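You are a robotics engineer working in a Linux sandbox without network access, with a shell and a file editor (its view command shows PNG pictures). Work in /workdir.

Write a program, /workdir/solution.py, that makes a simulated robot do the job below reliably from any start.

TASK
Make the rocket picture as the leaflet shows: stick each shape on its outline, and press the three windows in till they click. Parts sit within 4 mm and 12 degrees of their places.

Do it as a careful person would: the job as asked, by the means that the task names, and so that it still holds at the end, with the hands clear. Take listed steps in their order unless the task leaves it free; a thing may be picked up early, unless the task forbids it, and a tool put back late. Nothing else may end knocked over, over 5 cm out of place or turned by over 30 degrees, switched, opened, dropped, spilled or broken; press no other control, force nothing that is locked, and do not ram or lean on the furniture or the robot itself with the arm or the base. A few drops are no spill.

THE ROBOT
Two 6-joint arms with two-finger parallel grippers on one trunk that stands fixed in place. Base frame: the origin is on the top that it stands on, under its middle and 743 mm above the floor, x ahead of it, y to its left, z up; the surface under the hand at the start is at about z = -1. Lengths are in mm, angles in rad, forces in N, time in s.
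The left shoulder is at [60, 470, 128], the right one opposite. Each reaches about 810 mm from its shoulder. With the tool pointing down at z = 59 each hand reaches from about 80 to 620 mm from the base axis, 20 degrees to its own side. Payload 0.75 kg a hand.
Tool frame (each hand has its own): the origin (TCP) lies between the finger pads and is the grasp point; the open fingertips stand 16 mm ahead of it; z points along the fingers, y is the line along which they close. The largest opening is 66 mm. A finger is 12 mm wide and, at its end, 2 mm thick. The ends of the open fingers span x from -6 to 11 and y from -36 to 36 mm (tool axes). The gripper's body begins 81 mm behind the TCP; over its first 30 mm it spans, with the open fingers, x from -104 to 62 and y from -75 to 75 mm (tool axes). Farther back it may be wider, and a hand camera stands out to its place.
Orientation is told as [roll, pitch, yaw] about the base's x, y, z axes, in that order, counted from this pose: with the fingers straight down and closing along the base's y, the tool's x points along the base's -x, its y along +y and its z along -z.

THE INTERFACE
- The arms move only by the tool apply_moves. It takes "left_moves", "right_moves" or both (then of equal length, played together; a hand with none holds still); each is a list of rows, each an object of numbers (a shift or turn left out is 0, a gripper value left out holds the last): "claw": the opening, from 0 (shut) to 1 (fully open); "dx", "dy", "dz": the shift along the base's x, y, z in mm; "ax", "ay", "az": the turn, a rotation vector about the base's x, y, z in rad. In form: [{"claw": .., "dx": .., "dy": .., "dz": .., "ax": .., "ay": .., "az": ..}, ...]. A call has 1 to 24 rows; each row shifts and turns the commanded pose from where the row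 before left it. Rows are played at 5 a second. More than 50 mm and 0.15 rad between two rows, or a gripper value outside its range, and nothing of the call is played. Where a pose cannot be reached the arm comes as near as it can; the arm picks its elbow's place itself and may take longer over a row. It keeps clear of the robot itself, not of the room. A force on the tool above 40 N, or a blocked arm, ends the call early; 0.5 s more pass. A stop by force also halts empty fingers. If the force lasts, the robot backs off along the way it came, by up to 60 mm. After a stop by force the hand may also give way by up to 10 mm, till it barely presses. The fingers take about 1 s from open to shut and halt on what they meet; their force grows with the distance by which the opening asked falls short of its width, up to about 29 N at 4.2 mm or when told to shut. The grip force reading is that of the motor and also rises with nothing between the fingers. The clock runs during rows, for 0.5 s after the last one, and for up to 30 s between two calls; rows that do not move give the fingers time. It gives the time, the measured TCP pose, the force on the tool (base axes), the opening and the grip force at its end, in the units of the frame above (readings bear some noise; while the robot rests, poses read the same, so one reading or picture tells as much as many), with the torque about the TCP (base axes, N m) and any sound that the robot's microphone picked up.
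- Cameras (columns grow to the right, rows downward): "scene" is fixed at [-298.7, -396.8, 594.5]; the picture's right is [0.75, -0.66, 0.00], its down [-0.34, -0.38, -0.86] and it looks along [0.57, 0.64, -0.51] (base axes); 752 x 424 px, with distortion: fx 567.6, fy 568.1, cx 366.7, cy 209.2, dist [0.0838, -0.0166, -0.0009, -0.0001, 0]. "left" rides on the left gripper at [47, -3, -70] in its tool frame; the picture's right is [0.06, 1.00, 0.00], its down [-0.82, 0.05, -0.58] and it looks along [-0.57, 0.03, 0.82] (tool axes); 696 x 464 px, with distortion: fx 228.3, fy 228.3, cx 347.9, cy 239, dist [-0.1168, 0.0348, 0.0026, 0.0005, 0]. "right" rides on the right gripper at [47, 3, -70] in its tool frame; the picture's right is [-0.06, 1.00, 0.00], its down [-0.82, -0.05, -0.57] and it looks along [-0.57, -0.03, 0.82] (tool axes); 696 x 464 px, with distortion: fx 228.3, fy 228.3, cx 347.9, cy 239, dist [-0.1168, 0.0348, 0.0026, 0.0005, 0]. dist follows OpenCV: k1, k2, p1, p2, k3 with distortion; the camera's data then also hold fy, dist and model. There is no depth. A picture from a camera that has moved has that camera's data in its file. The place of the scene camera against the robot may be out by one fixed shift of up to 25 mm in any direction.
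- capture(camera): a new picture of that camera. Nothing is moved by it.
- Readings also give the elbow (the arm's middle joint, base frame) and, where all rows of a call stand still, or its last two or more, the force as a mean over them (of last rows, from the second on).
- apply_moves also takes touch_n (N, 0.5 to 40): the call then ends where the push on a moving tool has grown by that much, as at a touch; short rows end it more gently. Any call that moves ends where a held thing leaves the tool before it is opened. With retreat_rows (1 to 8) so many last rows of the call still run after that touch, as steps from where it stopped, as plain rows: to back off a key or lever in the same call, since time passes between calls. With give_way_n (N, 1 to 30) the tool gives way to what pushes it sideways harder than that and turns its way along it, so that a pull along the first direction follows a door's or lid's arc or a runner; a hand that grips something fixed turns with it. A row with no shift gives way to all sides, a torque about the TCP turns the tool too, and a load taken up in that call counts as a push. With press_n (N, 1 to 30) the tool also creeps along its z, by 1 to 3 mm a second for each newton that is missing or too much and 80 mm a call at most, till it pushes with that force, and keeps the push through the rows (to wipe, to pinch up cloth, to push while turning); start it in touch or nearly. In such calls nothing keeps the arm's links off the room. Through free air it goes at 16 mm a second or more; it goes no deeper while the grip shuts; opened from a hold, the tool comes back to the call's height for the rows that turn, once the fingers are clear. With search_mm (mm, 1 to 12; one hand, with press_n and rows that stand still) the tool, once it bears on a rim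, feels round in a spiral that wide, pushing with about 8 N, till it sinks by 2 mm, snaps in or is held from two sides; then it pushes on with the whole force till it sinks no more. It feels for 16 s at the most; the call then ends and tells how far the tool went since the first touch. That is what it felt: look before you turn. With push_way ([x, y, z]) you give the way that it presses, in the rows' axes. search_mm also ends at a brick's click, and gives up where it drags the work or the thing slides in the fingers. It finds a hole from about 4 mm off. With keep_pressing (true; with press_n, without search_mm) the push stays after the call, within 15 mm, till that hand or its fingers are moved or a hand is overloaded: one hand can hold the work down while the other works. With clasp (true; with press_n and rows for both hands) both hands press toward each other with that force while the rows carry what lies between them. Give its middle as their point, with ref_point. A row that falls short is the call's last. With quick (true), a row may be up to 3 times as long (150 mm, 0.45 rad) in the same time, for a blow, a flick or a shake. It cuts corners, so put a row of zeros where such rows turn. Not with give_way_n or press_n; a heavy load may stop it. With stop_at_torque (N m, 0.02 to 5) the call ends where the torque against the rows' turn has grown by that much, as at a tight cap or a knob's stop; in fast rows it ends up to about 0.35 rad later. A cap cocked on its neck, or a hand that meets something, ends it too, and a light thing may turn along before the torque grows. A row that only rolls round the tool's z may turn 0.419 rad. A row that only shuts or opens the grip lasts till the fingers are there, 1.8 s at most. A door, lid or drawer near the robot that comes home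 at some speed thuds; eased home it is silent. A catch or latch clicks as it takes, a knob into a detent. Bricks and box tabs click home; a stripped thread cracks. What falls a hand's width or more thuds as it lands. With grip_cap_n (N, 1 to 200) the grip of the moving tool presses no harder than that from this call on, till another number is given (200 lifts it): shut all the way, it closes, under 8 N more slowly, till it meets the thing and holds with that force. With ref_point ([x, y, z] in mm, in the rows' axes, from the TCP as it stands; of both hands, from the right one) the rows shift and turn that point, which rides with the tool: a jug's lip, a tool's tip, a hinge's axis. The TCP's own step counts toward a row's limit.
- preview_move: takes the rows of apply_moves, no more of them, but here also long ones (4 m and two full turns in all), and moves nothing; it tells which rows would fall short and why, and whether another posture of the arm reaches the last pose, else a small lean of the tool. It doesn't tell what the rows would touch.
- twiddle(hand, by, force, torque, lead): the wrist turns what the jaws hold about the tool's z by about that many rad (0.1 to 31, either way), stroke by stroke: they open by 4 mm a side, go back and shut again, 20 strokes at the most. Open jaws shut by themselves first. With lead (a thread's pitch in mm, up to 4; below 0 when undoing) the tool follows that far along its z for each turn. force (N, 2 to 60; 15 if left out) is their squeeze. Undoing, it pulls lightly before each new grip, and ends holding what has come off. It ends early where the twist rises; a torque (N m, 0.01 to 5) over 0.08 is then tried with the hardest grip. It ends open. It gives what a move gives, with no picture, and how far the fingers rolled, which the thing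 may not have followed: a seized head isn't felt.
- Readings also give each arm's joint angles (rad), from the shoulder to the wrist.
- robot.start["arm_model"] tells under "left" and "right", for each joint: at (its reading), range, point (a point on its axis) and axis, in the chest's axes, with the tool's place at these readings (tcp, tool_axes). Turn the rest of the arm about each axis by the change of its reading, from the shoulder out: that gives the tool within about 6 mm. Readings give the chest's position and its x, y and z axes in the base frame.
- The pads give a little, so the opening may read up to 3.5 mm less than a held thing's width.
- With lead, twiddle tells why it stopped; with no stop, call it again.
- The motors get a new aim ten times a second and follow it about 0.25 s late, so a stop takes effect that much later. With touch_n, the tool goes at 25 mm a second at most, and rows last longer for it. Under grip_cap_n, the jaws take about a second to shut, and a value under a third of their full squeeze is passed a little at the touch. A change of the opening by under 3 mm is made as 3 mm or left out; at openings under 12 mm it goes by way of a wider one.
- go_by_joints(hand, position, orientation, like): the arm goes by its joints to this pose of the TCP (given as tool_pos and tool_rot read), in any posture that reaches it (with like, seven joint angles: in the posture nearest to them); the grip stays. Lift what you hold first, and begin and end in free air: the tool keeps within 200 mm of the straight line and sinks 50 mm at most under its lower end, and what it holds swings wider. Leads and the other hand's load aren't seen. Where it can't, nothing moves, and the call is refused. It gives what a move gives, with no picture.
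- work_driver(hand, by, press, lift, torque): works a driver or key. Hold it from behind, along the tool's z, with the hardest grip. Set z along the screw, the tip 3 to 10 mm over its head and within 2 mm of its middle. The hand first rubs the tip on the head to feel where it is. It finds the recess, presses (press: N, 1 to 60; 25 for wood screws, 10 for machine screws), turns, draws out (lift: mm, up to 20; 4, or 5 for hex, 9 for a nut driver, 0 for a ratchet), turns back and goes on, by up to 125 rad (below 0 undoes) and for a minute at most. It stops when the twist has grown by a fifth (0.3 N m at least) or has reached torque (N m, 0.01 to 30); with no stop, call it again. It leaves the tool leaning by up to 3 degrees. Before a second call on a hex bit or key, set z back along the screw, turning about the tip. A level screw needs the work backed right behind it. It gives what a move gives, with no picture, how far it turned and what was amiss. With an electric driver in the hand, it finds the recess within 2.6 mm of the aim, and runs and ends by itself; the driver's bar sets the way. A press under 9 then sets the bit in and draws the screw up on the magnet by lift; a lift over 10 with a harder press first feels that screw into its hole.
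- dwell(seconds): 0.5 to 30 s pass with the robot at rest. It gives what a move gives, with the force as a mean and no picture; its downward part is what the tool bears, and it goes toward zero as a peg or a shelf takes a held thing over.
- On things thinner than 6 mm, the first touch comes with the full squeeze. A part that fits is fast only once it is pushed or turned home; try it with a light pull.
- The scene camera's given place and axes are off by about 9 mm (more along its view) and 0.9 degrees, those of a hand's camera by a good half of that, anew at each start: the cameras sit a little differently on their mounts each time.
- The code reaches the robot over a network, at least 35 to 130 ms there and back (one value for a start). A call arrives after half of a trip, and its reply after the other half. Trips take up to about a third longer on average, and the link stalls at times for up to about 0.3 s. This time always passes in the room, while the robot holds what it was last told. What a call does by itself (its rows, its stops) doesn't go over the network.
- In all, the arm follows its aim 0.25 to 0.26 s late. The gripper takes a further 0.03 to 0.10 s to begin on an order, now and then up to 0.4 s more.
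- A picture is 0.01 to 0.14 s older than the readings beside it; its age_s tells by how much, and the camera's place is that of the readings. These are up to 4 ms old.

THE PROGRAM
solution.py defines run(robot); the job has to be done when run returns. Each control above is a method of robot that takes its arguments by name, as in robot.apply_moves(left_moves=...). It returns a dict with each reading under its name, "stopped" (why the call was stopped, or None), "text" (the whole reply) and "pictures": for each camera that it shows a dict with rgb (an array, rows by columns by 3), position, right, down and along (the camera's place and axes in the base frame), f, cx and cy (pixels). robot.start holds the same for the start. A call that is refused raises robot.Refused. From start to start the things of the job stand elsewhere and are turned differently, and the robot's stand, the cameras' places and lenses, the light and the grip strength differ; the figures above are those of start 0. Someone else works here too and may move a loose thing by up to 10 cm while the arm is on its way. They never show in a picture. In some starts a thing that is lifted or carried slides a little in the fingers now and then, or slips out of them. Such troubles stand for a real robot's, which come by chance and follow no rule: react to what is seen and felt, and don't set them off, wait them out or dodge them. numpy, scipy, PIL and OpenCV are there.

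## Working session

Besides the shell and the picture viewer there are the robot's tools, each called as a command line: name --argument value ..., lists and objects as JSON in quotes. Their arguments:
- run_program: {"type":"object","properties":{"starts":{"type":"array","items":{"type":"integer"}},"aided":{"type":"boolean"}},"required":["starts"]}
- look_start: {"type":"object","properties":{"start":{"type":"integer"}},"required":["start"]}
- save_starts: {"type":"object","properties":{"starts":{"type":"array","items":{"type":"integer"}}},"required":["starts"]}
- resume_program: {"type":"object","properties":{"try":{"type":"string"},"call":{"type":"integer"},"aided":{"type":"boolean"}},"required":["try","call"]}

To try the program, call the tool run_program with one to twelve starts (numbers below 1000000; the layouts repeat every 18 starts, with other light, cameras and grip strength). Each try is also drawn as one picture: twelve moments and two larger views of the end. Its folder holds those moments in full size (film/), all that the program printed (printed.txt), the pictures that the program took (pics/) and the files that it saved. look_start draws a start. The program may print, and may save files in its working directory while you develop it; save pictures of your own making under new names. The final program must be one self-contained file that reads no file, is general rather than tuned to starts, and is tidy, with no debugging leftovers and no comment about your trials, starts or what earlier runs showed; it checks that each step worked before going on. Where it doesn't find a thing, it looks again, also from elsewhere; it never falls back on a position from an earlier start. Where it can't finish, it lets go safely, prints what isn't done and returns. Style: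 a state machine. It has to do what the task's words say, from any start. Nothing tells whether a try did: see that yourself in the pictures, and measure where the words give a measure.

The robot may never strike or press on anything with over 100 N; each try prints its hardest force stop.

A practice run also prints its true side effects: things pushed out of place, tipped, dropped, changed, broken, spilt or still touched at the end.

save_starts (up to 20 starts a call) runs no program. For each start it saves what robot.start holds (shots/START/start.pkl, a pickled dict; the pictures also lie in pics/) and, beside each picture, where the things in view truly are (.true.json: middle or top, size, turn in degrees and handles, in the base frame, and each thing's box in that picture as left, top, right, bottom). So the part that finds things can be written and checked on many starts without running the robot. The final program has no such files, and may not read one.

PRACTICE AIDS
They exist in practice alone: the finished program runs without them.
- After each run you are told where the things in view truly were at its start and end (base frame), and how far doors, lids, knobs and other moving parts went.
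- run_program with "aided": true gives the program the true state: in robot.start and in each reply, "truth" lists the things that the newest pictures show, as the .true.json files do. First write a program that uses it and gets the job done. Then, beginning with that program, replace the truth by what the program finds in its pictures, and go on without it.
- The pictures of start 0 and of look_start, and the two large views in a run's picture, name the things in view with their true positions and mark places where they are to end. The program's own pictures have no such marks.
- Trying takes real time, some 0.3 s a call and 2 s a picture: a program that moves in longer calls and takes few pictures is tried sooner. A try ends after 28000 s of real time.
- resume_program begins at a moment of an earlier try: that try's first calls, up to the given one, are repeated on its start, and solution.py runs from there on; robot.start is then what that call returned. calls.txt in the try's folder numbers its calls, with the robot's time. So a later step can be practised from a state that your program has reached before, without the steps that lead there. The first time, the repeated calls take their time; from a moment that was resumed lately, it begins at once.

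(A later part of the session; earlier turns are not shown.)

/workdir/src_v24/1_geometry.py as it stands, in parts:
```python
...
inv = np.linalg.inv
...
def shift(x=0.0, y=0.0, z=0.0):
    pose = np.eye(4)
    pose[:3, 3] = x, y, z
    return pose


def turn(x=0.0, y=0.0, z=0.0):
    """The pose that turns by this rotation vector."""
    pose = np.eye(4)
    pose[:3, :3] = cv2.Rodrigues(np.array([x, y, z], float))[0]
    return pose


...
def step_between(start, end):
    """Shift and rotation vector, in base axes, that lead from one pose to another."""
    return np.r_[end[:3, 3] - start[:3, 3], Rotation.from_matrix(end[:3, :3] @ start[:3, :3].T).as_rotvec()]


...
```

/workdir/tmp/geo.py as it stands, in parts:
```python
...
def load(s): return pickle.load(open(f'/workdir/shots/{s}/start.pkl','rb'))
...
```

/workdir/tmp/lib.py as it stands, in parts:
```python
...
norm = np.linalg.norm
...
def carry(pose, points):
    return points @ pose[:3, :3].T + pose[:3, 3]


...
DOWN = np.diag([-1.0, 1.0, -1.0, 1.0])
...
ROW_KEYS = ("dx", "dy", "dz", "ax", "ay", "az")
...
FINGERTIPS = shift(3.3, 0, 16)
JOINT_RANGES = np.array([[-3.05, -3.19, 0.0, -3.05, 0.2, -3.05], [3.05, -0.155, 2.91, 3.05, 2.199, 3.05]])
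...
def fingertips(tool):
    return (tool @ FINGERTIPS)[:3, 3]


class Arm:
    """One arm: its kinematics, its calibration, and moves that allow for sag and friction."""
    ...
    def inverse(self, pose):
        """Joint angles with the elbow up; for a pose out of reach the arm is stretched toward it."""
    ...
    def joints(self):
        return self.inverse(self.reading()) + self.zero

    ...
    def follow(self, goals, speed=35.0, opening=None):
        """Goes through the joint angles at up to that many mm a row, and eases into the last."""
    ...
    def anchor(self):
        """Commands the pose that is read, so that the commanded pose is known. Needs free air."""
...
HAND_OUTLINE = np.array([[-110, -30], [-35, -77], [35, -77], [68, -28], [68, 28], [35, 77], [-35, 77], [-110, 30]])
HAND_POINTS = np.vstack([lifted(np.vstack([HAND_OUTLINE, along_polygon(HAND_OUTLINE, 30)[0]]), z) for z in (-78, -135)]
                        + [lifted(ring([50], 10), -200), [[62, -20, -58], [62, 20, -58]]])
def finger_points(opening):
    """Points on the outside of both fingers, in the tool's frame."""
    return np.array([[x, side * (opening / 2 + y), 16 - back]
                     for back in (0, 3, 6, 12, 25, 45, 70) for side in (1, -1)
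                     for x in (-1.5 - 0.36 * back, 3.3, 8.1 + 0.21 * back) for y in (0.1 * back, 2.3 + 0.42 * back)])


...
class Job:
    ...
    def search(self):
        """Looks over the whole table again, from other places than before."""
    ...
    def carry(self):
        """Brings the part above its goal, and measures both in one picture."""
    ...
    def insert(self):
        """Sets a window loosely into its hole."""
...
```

View /workdir/tmp/v106b.png

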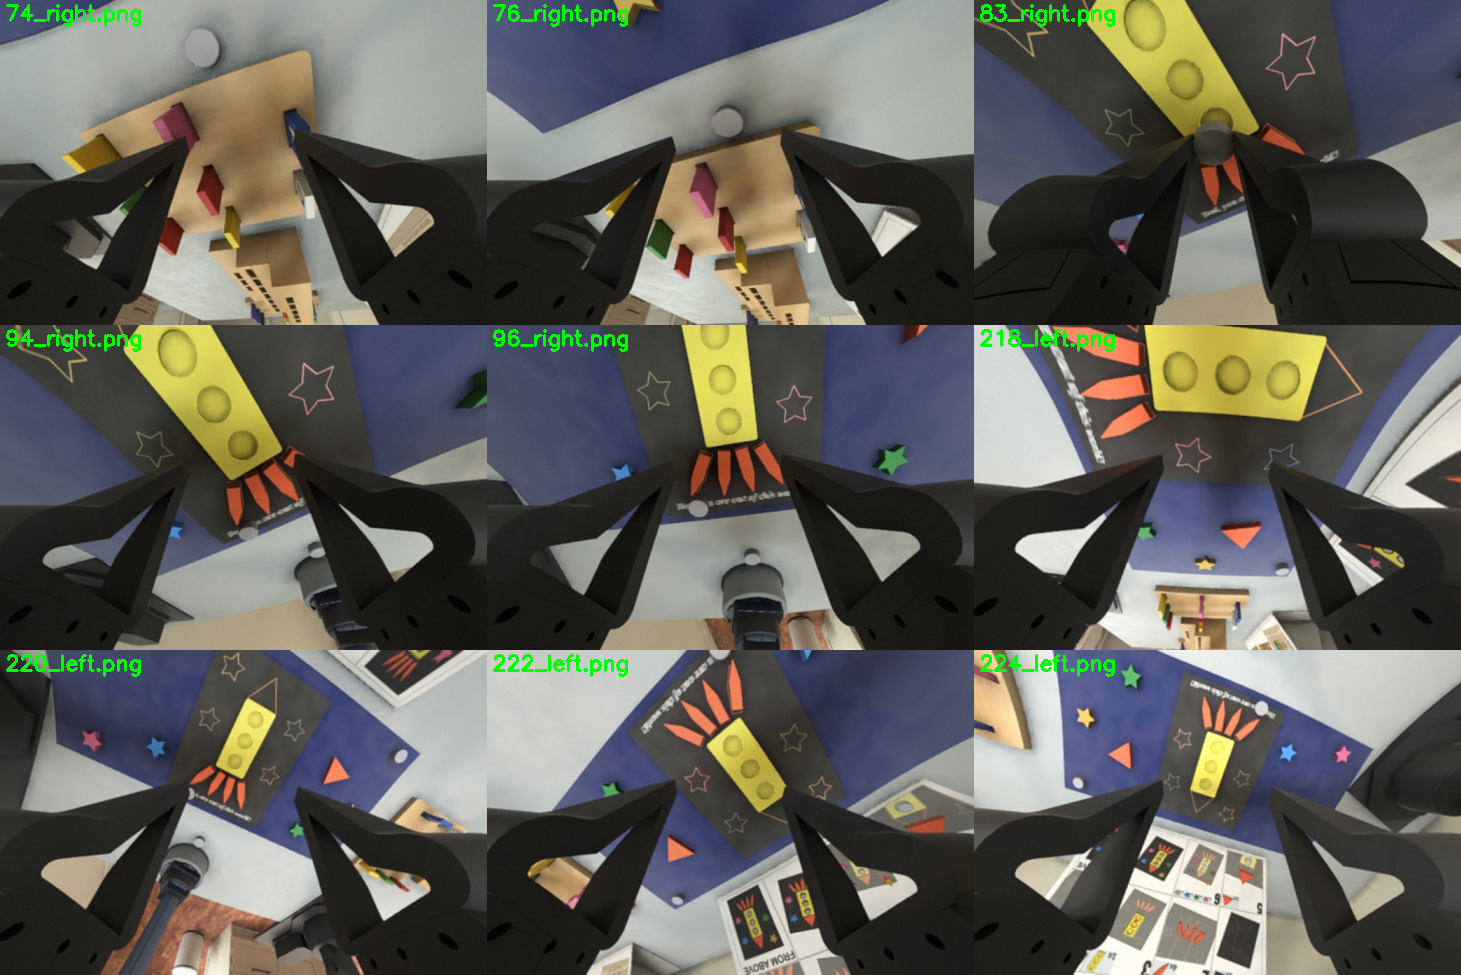

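```bash
cd /workdir && cat > solution.py <<'EOF'
def run(robot):
    r = robot.capture(camera='scene')
    for t in r['truth']:
        if 'window' in t['name'] or 'body' in t['name']: print(t)
EOF
awk 'NR>=95{printf "%s:%s%s ", $1, $2, ($4=="apply_moves"?"":substr($4,1,1))}' runs/044_start109/calls.txt
```

```text
95:224.9 96:227.1 97:229.3 98:231.2 99:233.2 100:235.1 101:237.1 102:239.5 103:241.8 104:244.2 105:244.2c 106:245.1g 107:251.1 108:254.8 109:255.6g 110:259.8 111:259.8c 112:265.6 113:270.6 114:270.6c 115:276.4 116:279.6 117:279.6c 118:280.9g 119:287.1 120:287.8 121:287.9c 122:290.9 123:291.0c 124:292.8 125:295.2 126:296.0g 127:296.7g 128:300.3 129:300.3c 130:303.4 131:303.5c 132:305.9 133:308.3 134:309.1g 135:309.9g 136:312.6 137:312.7c 138:315.2 139:315.2c 140:316.8 141:319.1 142:319.9g 143:320.7g 144:327.1 145:330.6 146:330.7c 147:332.9 148:332.9c 149:338.0 150:338.1c 151:343.9 152:349.2 153:350.6 154:350.7c 155:351.9g 156:358.3 157:363.8 158:365.9 159:366.0c 160:368.1 161:368.2c 162:373.1 163:373.1c 164:379.0 165:384.3 166:385.8 167:385.8c 168:386.9g 169:390.8 170:390.9c 171:393.4 172:393.4c 173:394.7 174:397.0 175:397.8g 176:398.6g 177:405.0 178:409.3 179:409.4c 180:414.6 181:414.6c 182:420.5 183:425.8 184:427.3 185:427.3c 186:428.4g 187:434.9 188:439.9 189:439.9c 190:445.1 191:445.2c 192:451.0 193:456.6 194:457.9 195:457.9c 196:459.1g 197:463.6 198:463.6c 199:466.6 200:466.7c 201:468.9 202:471.2 203:472.0g 204:472.8g 205:479.3 206:482.1 207:482.1c 208:484.3 209:484.4c 210:489.3 211:489.4c 212:495.2 213:500.6 214:501.9 215:502.0c 216:503.1g 217:508.3 218:508.3c 219:514.2 220:519.2 221:519.2c 222:525.1 223:530.4 224:531.8 225:531.8c 226:537.5 
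```

resume_program --try "044_start106" --call 190 --aided true

```text
start 106: the program ran to its end; ended at 432 s after 1 calls; force stops 0; side effects: none; picture: runs/046_start106/film.png
truly, at the start (base frame, mm): picture board middle [288.0, 66.0, -1.0], turned -77.0 degrees; rocket body middle [-15.0, 268.0, 0.0], turned -12.0 degrees; nose cone middle [373.0, -106.0, 2.0], turned -154.0 degrees; flame shape middle [186.0, 277.0, 2.0], turned -145.0 degrees; flame shape middle [294.0, 280.0, 2.0], turned 51.0 degrees; flame shape middle [37.0, 129.0, 0.0], turned 56.0 degrees; flame shape middle [92.0, -97.0, 0.0], turned -116.0 degrees; star shape middle [342.0, -192.0, 2.0], turned -130.0 degrees; star shape middle [190.0, 184.0, 2.0], turned -39.0 degrees; star shape middle [236.0, -137.0, 2.0], turned -178.0 degrees; star shape middle [124.0, 283.0, 2.0], turned -161.0 degrees; window disc middle [392.0, -277.0, 2.0], turned -58.0 degrees; window disc middle [477.0, -169.0, 3.0], turned 70.0 degrees; window disc middle [73.0, 10.0, 2.0], turned -6.0 degrees; letter tile middle [368.0, -329.0, 22.0], turned -77.0 degrees; leaflet middle [561.0, 132.0, 128.0], turned -77.0 degrees
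truly, at the end (base frame, mm): picture board middle [288.0, 66.0, -1.0], turned -77.0 degrees; rocket body middle [296.0, 68.0, 6.0], turned 103.0 degrees; nose cone middle [373.0, -106.0, 2.0], turned -154.0 degrees; flame shape middle [202.0, 60.0, 6.0], turned -86.0 degrees; flame shape middle [208.0, 34.0, 6.0], turned -68.0 degrees; flame shape middle [216.0, 8.0, 6.0], turned -50.0 degrees; flame shape middle [198.0, 90.0, 6.0], turned -108.0 degrees; star shape middle [342.0, -192.0, 2.0], turned -130.0 degrees; star shape middle [190.0, 184.0, 2.0], turned -39.0 degrees; star shape middle [236.0, -137.0, 2.0], turned -178.0 degrees; star shape middle [124.0, 283.0, 2.0], turned -161.0 degrees; window disc middle [157.0, 90.0, 7.0], turned 145.0 degrees; window disc middle [477.0, -169.0, 3.0], turned 70.0 degrees; window disc middle [73.0, 10.0, 2.0], turned -6.0 degrees; letter tile middle [299.0, -408.0, 22.0], turned -77.0 degrees; letter tile middle [313.0, -468.0, 22.0], turned -77.0 degrees
{'name': 'rocket body', 'centre': [296.0, 68.0, 6.0], 'size': [54.0, 120.0, 10.0], 'yaw': 103.0, 'tilt': 0, 'foot_top_z': [1.0, 11.0]}
{'name': 'window disc', 'centre': [157.0, 90.0, 7.0], 'size': [24.0, 24.0, 13.0], 'yaw': 145.0, 'tilt': 180, 'foot_top_z': [1.0, 14.0]}
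{'name': 'window disc', 'centre': [477.0, -169.0, 3.0], 'size': [24.0, 24.0, 13.0], 'yaw': 70.0, 'tilt': 0, 'foot_top_z': [-3.0, 10.0]}
{'name': 'window disc', 'centre': [73.0, 10.0, 2.0], 'size': [24.0, 24.0, 13.0], 'yaw': -6.0, 'tilt': 0, 'foot_top_z': [-5.0, 8.0]}
```

```bash
cd /workdir && cat > solution.py <<'EOF'
import pickle
def run(robot):
    print(robot.start['text'][:1500])
    r = robot.capture(camera='scene')
    for t in r['truth']:
        if 'flame' in t['name'] and t['centre'][0] < 100: print(t)
EOF
```

```text
(no output)
```

resume_program --try "044_start109" --call 124 --aided true

```text
start 109: the program ran to its end; ended at 293 s after 1 calls; force stops 0; side effects: none; picture: runs/047_start109/film.png
truly, at the start (base frame, mm): picture board middle [356.0, 1.0, 3.0], turned -96.0 degrees; rocket body middle [248.0, 293.0, 6.0], turned -125.0 degrees; nose cone middle [428.0, -254.0, 6.0], turned 138.0 degrees; flame shape middle [473.0, 174.0, 6.0], turned -13.0 degrees; flame shape middle [62.0, 94.0, 5.0], turned 102.0 degrees; flame shape middle [299.0, -323.0, 6.0], turned 14.0 degrees; flame shape middle [324.0, -162.0, 6.0], turned 160.0 degrees; star shape middle [289.0, -240.0, 6.0], turned -92.0 degrees; star shape middle [146.0, 37.0, 5.0], turned -26.0 degrees; star shape middle [379.0, -166.0, 6.0], turned -139.0 degrees; star shape middle [350.0, 145.0, 6.0], turned 84.0 degrees; window disc middle [234.0, -158.0, 8.0], turned -167.0 degrees; window disc middle [155.0, -30.0, 6.0], turned -83.0 degrees; window disc middle [435.0, -168.0, 8.0], turned -27.0 degrees; letter tile middle [301.0, -398.0, 27.0], turned -96.0 degrees; letter tile middle [217.0, -389.0, 27.0], turned -96.0 degrees
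truly, at the end (base frame, mm): picture board middle [355.0, 2.0, 3.0], turned -96.0 degrees; rocket body middle [248.0, 293.0, 6.0], turned -125.0 degrees; nose cone middle [428.0, -254.0, 6.0], turned 138.0 degrees; flame shape middle [269.0, -3.0, 10.0], turned -88.0 degrees; flame shape middle [-7.0, 89.0, 5.0], turned 103.0 degrees; flame shape middle [279.0, 51.0, 10.0], turned -124.0 degrees; flame shape middle [272.0, 24.0, 10.0], turned -106.0 degrees; star shape middle [289.0, -240.0, 6.0], turned -92.0 degrees; star shape middle [146.0, 37.0, 5.0], turned -26.0 degrees; star shape middle [379.0, -166.0, 6.0], turned -139.0 degrees; star shape middle [350.0, 145.0, 6.0], turned 84.0 degrees; window disc middle [234.0, -158.0, 8.0], turned -167.0 degrees; window disc middle [155.0, -30.0, 6.0], turned -83.0 degrees; window disc middle [435.0, -168.0, 8.0], turned -27.0 degrees; letter tile middle [294.0, -460.0, 27.0], turned -96.0 degrees; letter tile middle [301.0, -398.0, 27.0], turned -96.0 degrees
time: 292.8
left_tool_pos: [-2.2, 92.4, 54.1]
left_tool_rot: [-0.227, 0.402, 0.143]
left_wrist_force: [-0.1, -1.5, 1.5]
left_ft_torque: [0.07, -0.02, 0.0]
left_opening: 34.8
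left_finger_force: 0.0
left_joint angles: [1.55, 0.096, 0.0, 2.149, 0.583, 0.691, 1.321]
left_elbow: [62.2, 381.9, 421.0]
left hand out of reach, approached as far as the arm can: row 2 (row 2: the arm would meet the robot's body; short by 4.0 mm and 0.0 rad)
right_tool_pos: [326.8, -435.5, 170.1]
right_tool_rot: [-0.038, 0.01, -0.017]
right_wrist_force: [2.5, 0.1, 1.3]
right_ft_torque: [0.03, 0.03, 0.05]
right_opening: 65.6
right_finger_force: 0.0
right_joint angles: [0.155, -0.264, 0.0, 2.049, -0.037, 1.377, 0.178]
right_elbow: [39.2, -472.9, 433.1]
left joints allow a turn about the tool's z of: [4.363, -1.745]
chest position: [-0.1, 0.0, 128.0]
chest axes: [[1.0, 0.0, 0.0], [0.0, 1.0, 0.0], [0.0, 0.0, 1.0]]
{'name': 'flame shape', 'centre': [-7.0, 89.0, 5.0], 'size': [13.0, 52.0, 10.0], 'yaw': 103.0, 'tilt': 0, 'foot_top_z': [0.0, 10.0]}
```

```bash
cd /workdir && cat src/1_geometry.py && cat > tmp/exp_prev.py <<'EOF'
import pickle, time
def dbg(*a): pass
def run(robot):
    arm = Arm(robot, 'left'); other = Arm(robot, 'right')
    other.anchor(); other.follow([other.inverse(other.home)])
    arm.anchor(); arm.follow([arm.inverse(shift(150, 220, 120) @ DOWN)]); arm.anchor()
    rng = np.random.default_rng(1); out = []; t0 = time.time()
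    while len(out) < 1500 and time.time() - t0 < 420:
        r, b = rng.uniform(60, 130), rng.uniform(-0.6, 2.2)
        tool = shift(r * np.cos(b), r * np.sin(b), rng.choice([3, 3, 22, 41])) @ turn(z=rng.uniform(-3.14, 3.14)) @ turn(x=rng.choice([0, 0, .2, -.2, .4, -.4])) @ turn(y=rng.uniform(-.6, .6)) @ DOWN @ inv(FINGERTIPS)
        j = arm.inverse(tool)
        if min(*(j - JOINT_RANGES[0]), *(JOINT_RANGES[1] - j)) < 0.1 or j[2] < 0.25: continue
        if abs(j[5] - arm.joints()[5]) > 2.8: continue
        far = shift(100 * np.cos(b), 100 * np.sin(b), 0) @ tool
        rows = [dict(zip(ROW_KEYS, map(float, step_between(a, c)))) for a, c in ((arm.aim, far), (far, tool))]
        rep = robot.preview_move(left_moves=rows)
        if len(out) < 4: print({k: v for k, v in rep.items() if k != 'pictures'})
        out.append((tool, b, rep['text']))
    print(len(out), time.time() - t0, robot.dwell(seconds=0.5)['time'])
    pickle.dump(out, open('prev.pkl', 'wb'))
EOF
cat src/[1-6]*.py tmp/exp_prev.py > solution.py
```

```text
"""Builds the rocket picture: flames, body, windows, nose and stars, in the leaflet's order.

The hands' cameras first survey the table and calibrate both arms on the printed board. The state machine (Job, at
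the end of this file) then takes each part through inspecting, picking, carrying, fitting and checking, goes back
to looking wherever a step has not worked, and last reviews the whole picture.

Lengths are in mm, angles in rad and forces in N. Poses are 4 x 4 matrices. The frame of a part has its
origin on the part's underside; the board's frame has its origin in the middle of the printed face.
"""
from contextlib import suppress
from copy import copy
from dataclasses import dataclass, replace
from enum import Enum, auto
from itertools import product

import cv2
import numpy as np
from scipy.optimize import least_squares
from scipy.spatial.transform import Rotation

inv = np.linalg.inv
norm = np.linalg.norm


# ---------------------------------------------------------------------------------------------- geometry

def shift(x=0.0, y=0.0, z=0.0):
    pose = np.eye(4)
    pose[:3, 3] = x, y, z
    return pose


def turn(x=0.0, y=0.0, z=0.0):
    """The pose that turns by this rotation vector."""
    pose = np.eye(4)
    pose[:3, :3] = cv2.Rodrigues(np.array([x, y, z], float))[0]
    return pose


def pose_of(vector):
    return shift(*vector[:3]) @ turn(*vector[3:])


def vector_of(pose):
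    return np.r_[pose[:3, 3], Rotation.from_matrix(pose[:3, :3]).as_rotvec()]


def step_between(start, end):
    """Shift and rotation vector, in base axes, that lead from one pose to another."""
    return np.r_[end[:3, 3] - start[:3, 3], Rotation.from_matrix(end[:3, :3] @ start[:3, :3].T).as_rotvec()]


def carry(pose, points):
    return points @ pose[:3, :3].T + pose[:3, 3]


def heading(pose):
    return np.arctan2(pose[1, 0] - pose[0, 1], pose[0, 0] + pose[1, 1])


def levelled(pose):
    return shift(*pose[:3, 3]) @ turn(z=heading(pose))


def slant(pose):
    return np.arccos(np.clip(pose[2, 2], -1, 1))


def wrapped(angle, period=2 * np.pi):
    return (angle + period / 2) % period - period / 2


def lifted(points, z=0.0):
    return np.column_stack([points, np.full(len(points), float(z))])


def apart(first, second):
    """Level distance between two poses."""
    return norm(first[:2, 3] - second[:2, 3])


def crossing(rays):
    """The point nearest to the rays, each given by two points, and by how much it misses them."""
    across = [np.eye(3) - np.outer(end - start, end - start) / norm(end - start) ** 2 for start, end in rays]
    point = np.linalg.solve(sum(across), sum(matrix @ start for matrix, (start, _) in zip(across, rays)))
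    return point, norm(across[0] @ (point - rays[0][0]))


def polygon_distance(polygon, points):
    """Distance of each point from the polygon, below zero inside it."""
    edge = np.roll(polygon, -1, 0) - polygon
    rel = points[:, None, :2] - polygon
    along = np.clip((rel * edge).sum(2) / (edge * edge).sum(1), 0, 1)
    distance = norm(rel - along[..., None] * edge, axis=2).min(1)
    spans = (rel[..., 1] < 0) != (rel[..., 1] < edge[:, 1])
    beside = (edge[:, 0] * rel[..., 1] - edge[:, 1] * rel[..., 0]) * edge[:, 1] > 0
    return np.where((spans & beside).sum(1) % 2, -distance, distance)


def along_polygon(polygon, spacing, margin=0.0):
    """Points along the polygon's sides, that far from its corners, and the sides' directions there."""
    points, directions = [], []
    for start, end in zip(polygon, np.roll(polygon, -1, 0)):
        length = norm(end - start)
        used = max(length - 2 * margin, 0)
        count = max(1, round(used / spacing))
        for k in range(count):
            points.append((start + end) / 2 + (end - start) / length * used * ((k + 0.5) / count - 0.5))
            directions.append((end - start) / length)
    return np.array(points), np.array(directions)


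def ring(radii, count, skew=0.0):
    angles = np.pi / 2 + skew + 2 * np.pi * np.arange(count) / count
    return np.resize(radii, count)[:, None] * np.column_stack([np.cos(angles), np.sin(angles)])


def rectangle(width, length):
    return np.array([[-1, -1], [1, -1], [1, 1], [-1, 1]]) * [width / 2, length / 2]
```

run_program --starts '[109]' --aided true

```text
start 109: the program ran to its end; ended at 82 s after 1506 calls; force stops 0; side effects: none; picture: runs/048_start109/film.png
truly, at the start (base frame, mm): picture board middle [356.0, 1.0, 3.0], turned -96.0 degrees; rocket body middle [248.0, 293.0, 6.0], turned -125.0 degrees; nose cone middle [428.0, -254.0, 6.0], turned 138.0 degrees; flame shape middle [473.0, 174.0, 6.0], turned -13.0 degrees; flame shape middle [62.0, 94.0, 5.0], turned 102.0 degrees; flame shape middle [299.0, -323.0, 6.0], turned 14.0 degrees; flame shape middle [324.0, -162.0, 6.0], turned 160.0 degrees; star shape middle [289.0, -240.0, 6.0], turned -92.0 degrees; star shape middle [146.0, 37.0, 5.0], turned -26.0 degrees; star shape middle [379.0, -166.0, 6.0], turned -139.0 degrees; star shape middle [350.0, 145.0, 6.0], turned 84.0 degrees; window disc middle [234.0, -158.0, 8.0], turned -167.0 degrees; window disc middle [155.0, -30.0, 6.0], turned -83.0 degrees; window disc middle [435.0, -168.0, 8.0], turned -27.0 degrees; letter tile middle [301.0, -398.0, 27.0], turned -96.0 degrees; letter tile middle [217.0, -389.0, 27.0], turned -96.0 degrees
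truly, at the end (base frame, mm): picture board middle [356.0, 1.0, 3.0], turned -96.0 degrees; rocket body middle [248.0, 293.0, 6.0], turned -125.0 degrees; nose cone middle [428.0, -254.0, 6.0], turned 138.0 degrees; flame shape middle [473.0, 174.0, 6.0], turned -13.0 degrees; flame shape middle [62.0, 94.0, 5.0], turned 102.0 degrees; flame shape middle [299.0, -323.0, 6.0], turned 14.0 degrees; flame shape middle [324.0, -162.0, 6.0], turned 160.0 degrees; star shape middle [289.0, -240.0, 6.0], turned -92.0 degrees; star shape middle [146.0, 37.0, 5.0], turned -26.0 degrees; star shape middle [379.0, -166.0, 6.0], turned -139.0 degrees; star shape middle [350.0, 145.0, 6.0], turned 84.0 degrees; window disc middle [234.0, -158.0, 8.0], turned -167.0 degrees; window disc middle [155.0, -30.0, 6.0], turned -83.0 degrees; window disc middle [435.0, -168.0, 8.0], turned -27.0 degrees; letter tile middle [301.0, -398.0, 27.0], turned -96.0 degrees; letter tile middle [294.0, -460.0, 27.0], turned -96.0 degrees
0.192, 0.14] rad about the base axes)", 'left hand would fall short': "row 2 (row 2: the arm would meet the robot's body; short by 95.0 mm and 0.0 rad; no clear posture reaches the last pose from here; it does with the tool turned by [0.122, 0.192, 0.14] rad about the base axes)", 'truth': [{'name': 'picture board', 'centre': [356.0, 1.0, 3.0], 'size': [200.0, 270.0, 4.0], 'yaw': -96.0, 'tilt': 0, 'foot_top_z': [1.0, 5.0]}, {'name': 'rocket body', 'centre': [248.0, 293.0, 6.0], 'size': [54.0, 120.0, 10.0], 'yaw': -125.0, 'tilt': 0, 'foot_top_z': [1.0, 11.0]}, {'name': 'nose cone', 'centre': [428.0, -254.0, 6.0], 'size': [54.0, 46.0, 10.0], 'yaw': 138.0, 'tilt': 0, 'foot_top_z': [1.0, 11.0]}, {'name': 'flame shape', 'centre': [473.0, 174.0, 6.0], 'size': [13.0,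 52.0, 10.0], 'yaw': -13.0, 'tilt': 0, 'foot_top_z': [1.0, 11.0]}, {'name': 'flame shape', 'centre': [62.0, 94.0, 5.0], 'size': [13.0, 52.0, 10.0], 'yaw': 102.0, 'tilt': 0, 'foot_top_z': [0.0, 10.0]}, {'name': 'flame shape', 'centre': [299.0, -323.0, 6.0], 'size': [13.0, 52.0, 10.0], 'yaw': 14.0, 'tilt': 2, 'foot_top_z': [0.0, 12.0]}, {'name': 'flame shape', 'centre': [324.0, -162.0, 6.0], 'size': [13.0, 52.0, 10.0], 'yaw': 160.0, 'tilt': 0, 'foot_top_z': [1.0, 11.0]}, {'name': 'star shape', 'centre': [289.0, -240.0, 6.0], 'size': [36.0, 34.0, 10.0], 'yaw': -92.0, 'tilt': 0, 'foot_top_z': [1.0, 11.0]}, {'name': 'star shape', 'centre': [146.0, 37.0, 5.0], 'size': [36.0, 34.0, 10.0], 'yaw': -26.0, 'tilt': 0, 'foot_top_z': [0.0, 10.0]}, {'name': 'star shape', 'centre': [379.0, -166.0, 6.0], 'size': [36.0, 34.0, 10.0], 'yaw': -139.0, 'tilt': 0, 'foot_top_z': [1.0, 11.0]}, {'name': 'star shape', 'centre': [350.0, 145.0, 6.0], 'size': [36.0, 34.0, 10.0], 'yaw': 84.0, 'tilt': 0, 'foot_top_z': [1.0, 11.0]}, {'name': 'window disc', 'centre': [234.0, -158.0, 8.0], 'size': [24.0, 24.0, 13.0], 'yaw': -167.0, 'tilt': 0, 'foot_top_z': [1.0, 14.0]}, {'name': 'window disc', 'centre': [155.0, -30.0, 6.0], 'size': [24.0, 24.0, 13.0], 'yaw': -83.0, 'tilt': 0, 'foot_top_z': [0.0, 13.0]}, {'name': 'window disc', 'centre': [435.0, -168.0, 8.0], 'size': [24.0, 24.0, 13.0], 'yaw': -27.0, 'tilt': 0, 'foot_top_z': [1.0, 14.0]}, {'name': 'letter tile', 'centre': [301.0, -398.0, 27.0], 'size': [32.0, 8.0, 44.0], 'yaw': -96.0, 'tilt': 0, 'foot_top_z': [5.0, 49.0]}, {'name': 'letter tile', 'centre': [294.0, -460.0, 27.0], 'size': [32.0, 8.0, 44.0], 'yaw': -96.0, 'tilt': 0, 'foot_top_z': [5.0, 49.0]}]}
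1500 142.49993228912354 82.3
```

```bash
cd /workdir && cp final_a.py solution.py && ls runs/048_start109 && python - <<'EOF'
import pickle, re, collections
out = pickle.load(open('runs/048_start109/prev.pkl','rb'))
c = collections.Counter(re.sub(r'-?[\d.]+','#',t)[:330] for _,_,t in out)
for k,v in c.most_common(8): print(v, k)
EOF
cut -c1-400 runs/048_start109/printed.txt | head -4
```

```text
calls.txt
film
film.png
pics
prev.pkl
printed.txt
solution.py
622 every row is in reach
386 left hand would fall short: row # (row #: the arm would meet the robot's body; short by # mm and # rad; no clear posture reaches the last pose from here; it does with the tool turned by [#, #, #] rad about the base axes)
332 left hand would fall short: row # (row #: the arm would meet the robot's body; short by # mm and # rad; no clear posture reaches the last pose from here)
36 left hand would fall short: row #, # (row #: joint # at its end (# is at the shoulder); short by # mm and # rad; another posture of the arm reaches the last pose)
26 left hand would fall short: row #, # (row #: joint # at its end (# is at the shoulder); short by # mm and # rad; no clear posture reaches the last pose from here; it does with the tool turned by [#, #, #] rad about the base axes)
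25 left hand would fall short: row #, # (row #: joint # at its end (# is at the shoulder); short by # mm and # rad; no clear posture reaches the last pose from here)
21 left hand would fall short: row #, # (row #: the arm would meet the robot's body; short by # mm and # rad; no clear posture reaches the last pose from here)
19 left hand would fall short: row # (row #: joint # at its end (# is at the shoulder); short by # mm and # rad; another posture of the arm reaches the last pose)
{'stopped': None, 'text': "left hand would fall short: row 2 (row 2: the arm would meet the robot's body; short by 37.0 mm and 0.0 rad; no clear posture reaches the last pose from here)", 'left hand would fall short': "row 2 (row 2: the arm would meet the robot's body; short by 37.0 mm and 0.0 rad; no clear posture reaches the last pose from here)", 'truth': [{'name': 'picture board', 'centre': [3
{'stopped': None, 'text': "left hand would fall short: row 2 (row 2: the arm would meet the robot's body; short by 31.0 mm and 0.0 rad; no clear posture reaches the last pose from here)", 'left hand would fall short': "row 2 (row 2: the arm would meet the robot's body; short by 31.0 mm and 0.0 rad; no clear posture reaches the last pose from here)", 'truth': [{'name': 'picture board', 'centre': [3
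{'stopped': None, 'text': 'left hand would fall short: row 1, 2 (row 1: joint 6 at its end (1 is at the shoulder); short by 92.0 mm and 1.344 rad; no clear posture reaches the last pose from here; it does with the tool turned by [-0.14, 0.175, -0.14] rad about the base axes)', 'left hand would fall short': 'row 1, 2 (row 1: joint 6 at its end (1 is at the shoulder); short by 92.0 mm and 1.344 rad;
{'stopped': None, 'text': "left hand would fall short: row 2 (row 2: the arm would meet the robot's body; short by 95.0 mm and 0.0 rad; no clear posture reaches the last pose from here; it does with the tool turned by [0.122, 0.192, 0.14] rad about the base axes)", 'left hand would fall short': "row 2 (row 2: the arm would meet the robot's body; short by 95.0 mm and 0.0 rad; no clear posture reach
```

```bash
cd /workdir && cat src/[1-9]*.py > tmp/lib.py && cat > tmp/p1.py <<'EOF'
import pickle, re, sys
sys.path.insert(0,'tmp')
from lib import *
import matplotlib; matplotlib.use('Agg')
EOF
python -c "import matplotlib" 2>&1 | tail -1; cat > tmp/p1.py <<'EOF'
import pickle, re, sys
sys.path.insert(0,'tmp')
from lib import *
out = pickle.load(open('runs/048_start109/prev.pkl','rb'))
ok=[]; bad=[]; edge=[]
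for tool,b,t in out:
    if t.startswith('every'): ok.append(tool)
    elif "short: row 2 (row 2: the arm would meet" in t:
        d=float(re.search(r'short by ([\d.]+)',t)[1]); bad.append(tool); edge.append(shift(d*np.cos(b),d*np.sin(b))@tool)
def clear(points):
    h=points[:,2]
    g=[np.hypot(points[:,0]+0.3*(h-70),points[:,1])-27]+[np.maximum(norm(points[:,:2],axis=1)-r,h-top) for r,top in ((54,68),(37,105))]
    return np.min(g)
if __name__=='__main__':
  for name,S in (('ok',ok),('bad',bad),('edge',edge)):
    c=np.array([clear(carry(t,HAND_POINTS)) for t in S]); f=np.array([clear(carry(t,finger_points(66))) for t in S])
    print(name,len(S),np.percentile(c,[0,1,5,25,50,75,95,99,100]).round(1),np.percentile(f,[0,1,5,25,50,75,95,99,100]).round(1))
  # where is the mast's axis (x=y=0) seen from the tool at edge poses, for several heights
  im=np.full((900,1500,3),255,np.uint8)
  for k,h in enumerate((60,100,140,180,220,260)):
    ox,oy=250+500*(k%3),225+450*(k//3)
    cv2.polylines(im,[(HAND_OUTLINE*1.2+[ox,oy]).astype(np.int32)],True,(0,0,0))
    for t in edge:
        if t[2,2]>-0.96: continue
        p=carry(inv(t),np.array([-0.3*max(h-70,0),0,h]))
        cv2.circle(im,(int(ox+1.2*p[0]),int(oy+1.2*p[1])),3,{3:(0,0,255),22:(0,160,0),41:(255,0,0)}[int(round(fingertips(t)[2]))],-1)
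    cv2.putText(im,str(h),(ox,oy),0,0.6,(0,0,0))
  cv2.imwrite('tmp/p1.png',im)
EOF
timeout 100 python tmp/p1.py
```

```text
ModuleNotFoundError: No module named 'matplotlib'
ok 622 [-26.3 -22.6 -18.6  -2.1  12.9  29.1  46.2  61.6  66.9] [-11.4  -7.5  -3.2   5.5  16.8  30.8  50.5  65.3  70.4]
bad 720 [-45.  -34.3 -29.1 -21.6 -16.   -8.7   9.4  24.   39.8] [-47.9 -43.5 -35.8 -24.4 -14.2  -4.8  17.8  28.   34. ]
edge 720 [-32.8 -25.9 -22.5 -14.4  -8.4  -1.7  17.7  30.1  43.6] [-9.4 -7.8 -5.3 -2.2  0.7 17.6 61.5 85.7 95.8]
```

View /workdir/tmp/p1.png

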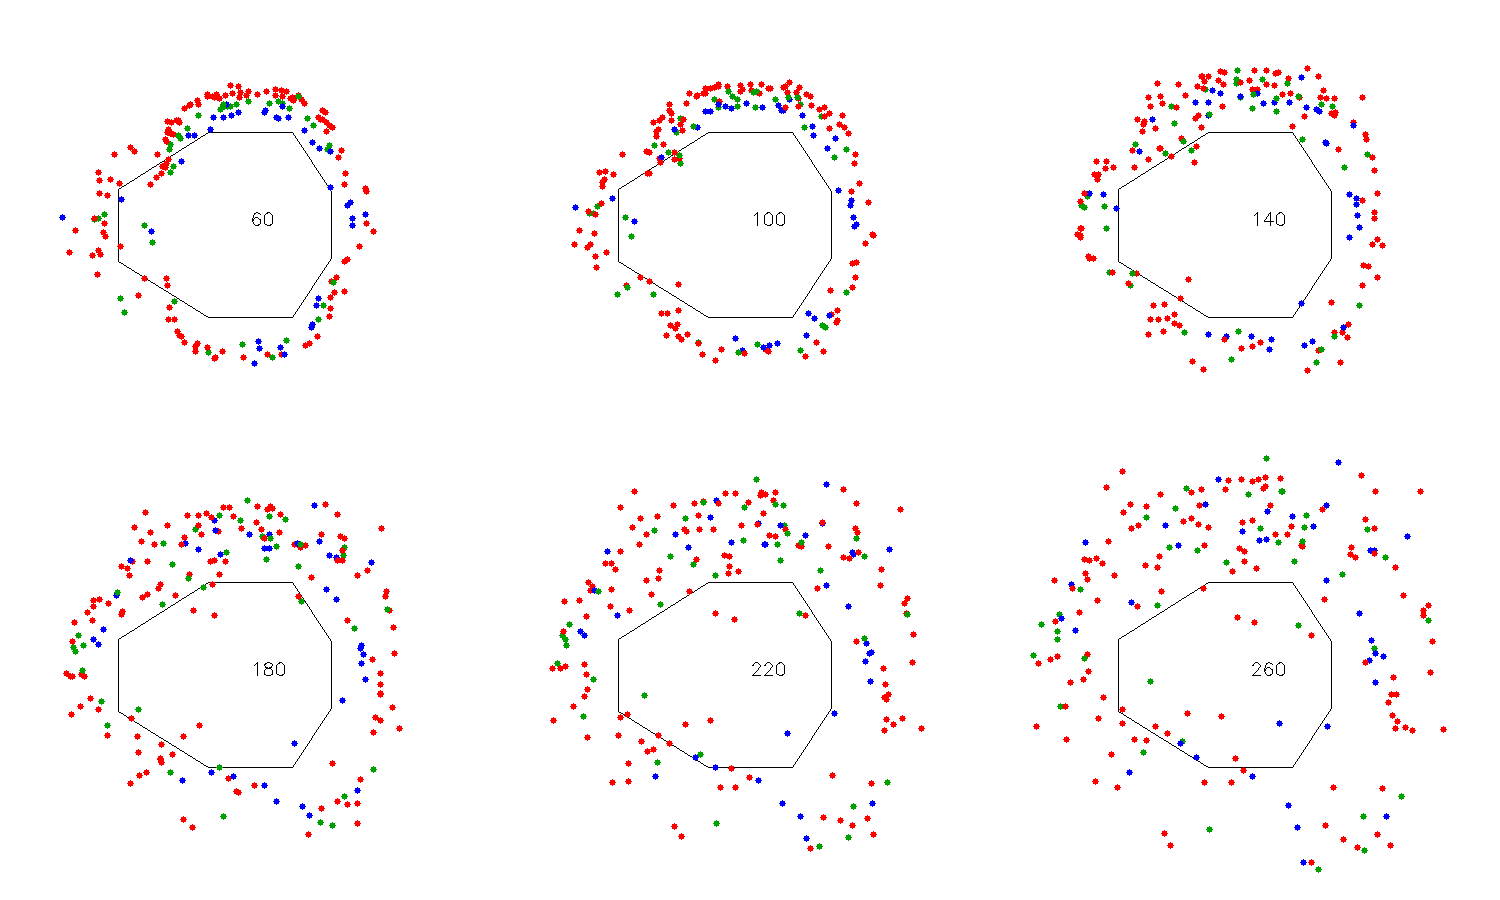

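```bash
cd /workdir && sed -i 's/arm.follow(\[arm.inverse(shift(150, 220, 120) @ DOWN)\]); arm.anchor()/arm.follow([arm.inverse(shift(150, 220, 120) @ DOWN)]); arm.set_fingers(22); arm.anchor()/; /if len(out) < 4/d' tmp/exp_prev.py && cat src/[1-6]*.py tmp/exp_prev.py > solution.py
```

```text
(no output)
```

run_program --starts '[109]' --aided true

```text
start 109: the program ran to its end; ended at 85 s after 1507 calls; force stops 0; side effects: none; picture: runs/049_start109/film.png
truly, at the start (base frame, mm): picture board middle [356.0, 1.0, 3.0], turned -96.0 degrees; rocket body middle [248.0, 293.0, 6.0], turned -125.0 degrees; nose cone middle [428.0, -254.0, 6.0], turned 138.0 degrees; flame shape middle [473.0, 174.0, 6.0], turned -13.0 degrees; flame shape middle [62.0, 94.0, 5.0], turned 102.0 degrees; flame shape middle [299.0, -323.0, 6.0], turned 14.0 degrees; flame shape middle [324.0, -162.0, 6.0], turned 160.0 degrees; star shape middle [289.0, -240.0, 6.0], turned -92.0 degrees; star shape middle [146.0, 37.0, 5.0], turned -26.0 degrees; star shape middle [379.0, -166.0, 6.0], turned -139.0 degrees; star shape middle [350.0, 145.0, 6.0], turned 84.0 degrees; window disc middle [234.0, -158.0, 8.0], turned -167.0 degrees; window disc middle [155.0, -30.0, 6.0], turned -83.0 degrees; window disc middle [435.0, -168.0, 8.0], turned -27.0 degrees; letter tile middle [301.0, -398.0, 27.0], turned -96.0 degrees; letter tile middle [217.0, -389.0, 27.0], turned -96.0 degrees
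truly, at the end (base frame, mm): picture board middle [356.0, 1.0, 3.0], turned -96.0 degrees; rocket body middle [248.0, 293.0, 6.0], turned -125.0 degrees; nose cone middle [428.0, -254.0, 6.0], turned 138.0 degrees; flame shape middle [473.0, 174.0, 6.0], turned -13.0 degrees; flame shape middle [62.0, 94.0, 5.0], turned 102.0 degrees; flame shape middle [299.0, -323.0, 6.0], turned 14.0 degrees; flame shape middle [324.0, -162.0, 6.0], turned 160.0 degrees; star shape middle [289.0, -240.0, 6.0], turned -92.0 degrees; star shape middle [146.0, 37.0, 5.0], turned -26.0 degrees; star shape middle [379.0, -166.0, 6.0], turned -139.0 degrees; star shape middle [350.0, 145.0, 6.0], turned 84.0 degrees; window disc middle [234.0, -158.0, 8.0], turned -167.0 degrees; window disc middle [155.0, -30.0, 6.0], turned -83.0 degrees; window disc middle [435.0, -168.0, 8.0], turned -27.0 degrees; letter tile middle [301.0, -398.0, 27.0], turned -96.0 degrees; letter tile middle [294.0, -460.0, 27.0], turned -96.0 degrees
1500 142.1245357990265 84.8
```

```bash
cd /workdir && cp final_a.py solution.py && sed -e 's/048_start/049_start/; s/print(name,len(S)/g=np.array([clear(carry(t,finger_points(22))) for t in S]); print(np.percentile(g,[0,1,5,25,50,75,95,99,100]).round(1)); print(name,len(S)/' tmp/p1.py > tmp/p2.py && timeout 100 python tmp/p2.py
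```

```text
[-6.8 -3.4 -0.2 10.3 21.7 33.5 52.4 64.8 69.7]
ok 733 [-26.3 -22.7 -19.   -3.6  11.   26.   45.5  60.7  66.9] [-22.1 -17.7 -11.4  -0.6  12.3  28.2  48.7  63.5  70.4]
[-38.9 -36.4 -28.4 -15.5  -8.   -0.6  17.   25.9  30.8]
bad 607 [-45.  -34.7 -29.7 -22.4 -17.3 -12.2  -3.1   3.5  26. ] [-47.9 -44.  -36.9 -26.1 -16.5  -3.6  19.3  28.7  34. ]
[-6.5 -5.4 -2.7  2.  13.6 26.3 65.2 84.7 94.4]
edge 607 [-32.9 -26.  -23.2 -16.5 -11.3  -6.    0.3   6.4  26. ] [-21.9 -19.1 -15.5  -6.5   0.5  23.6  66.5  87.9  95.8]
```

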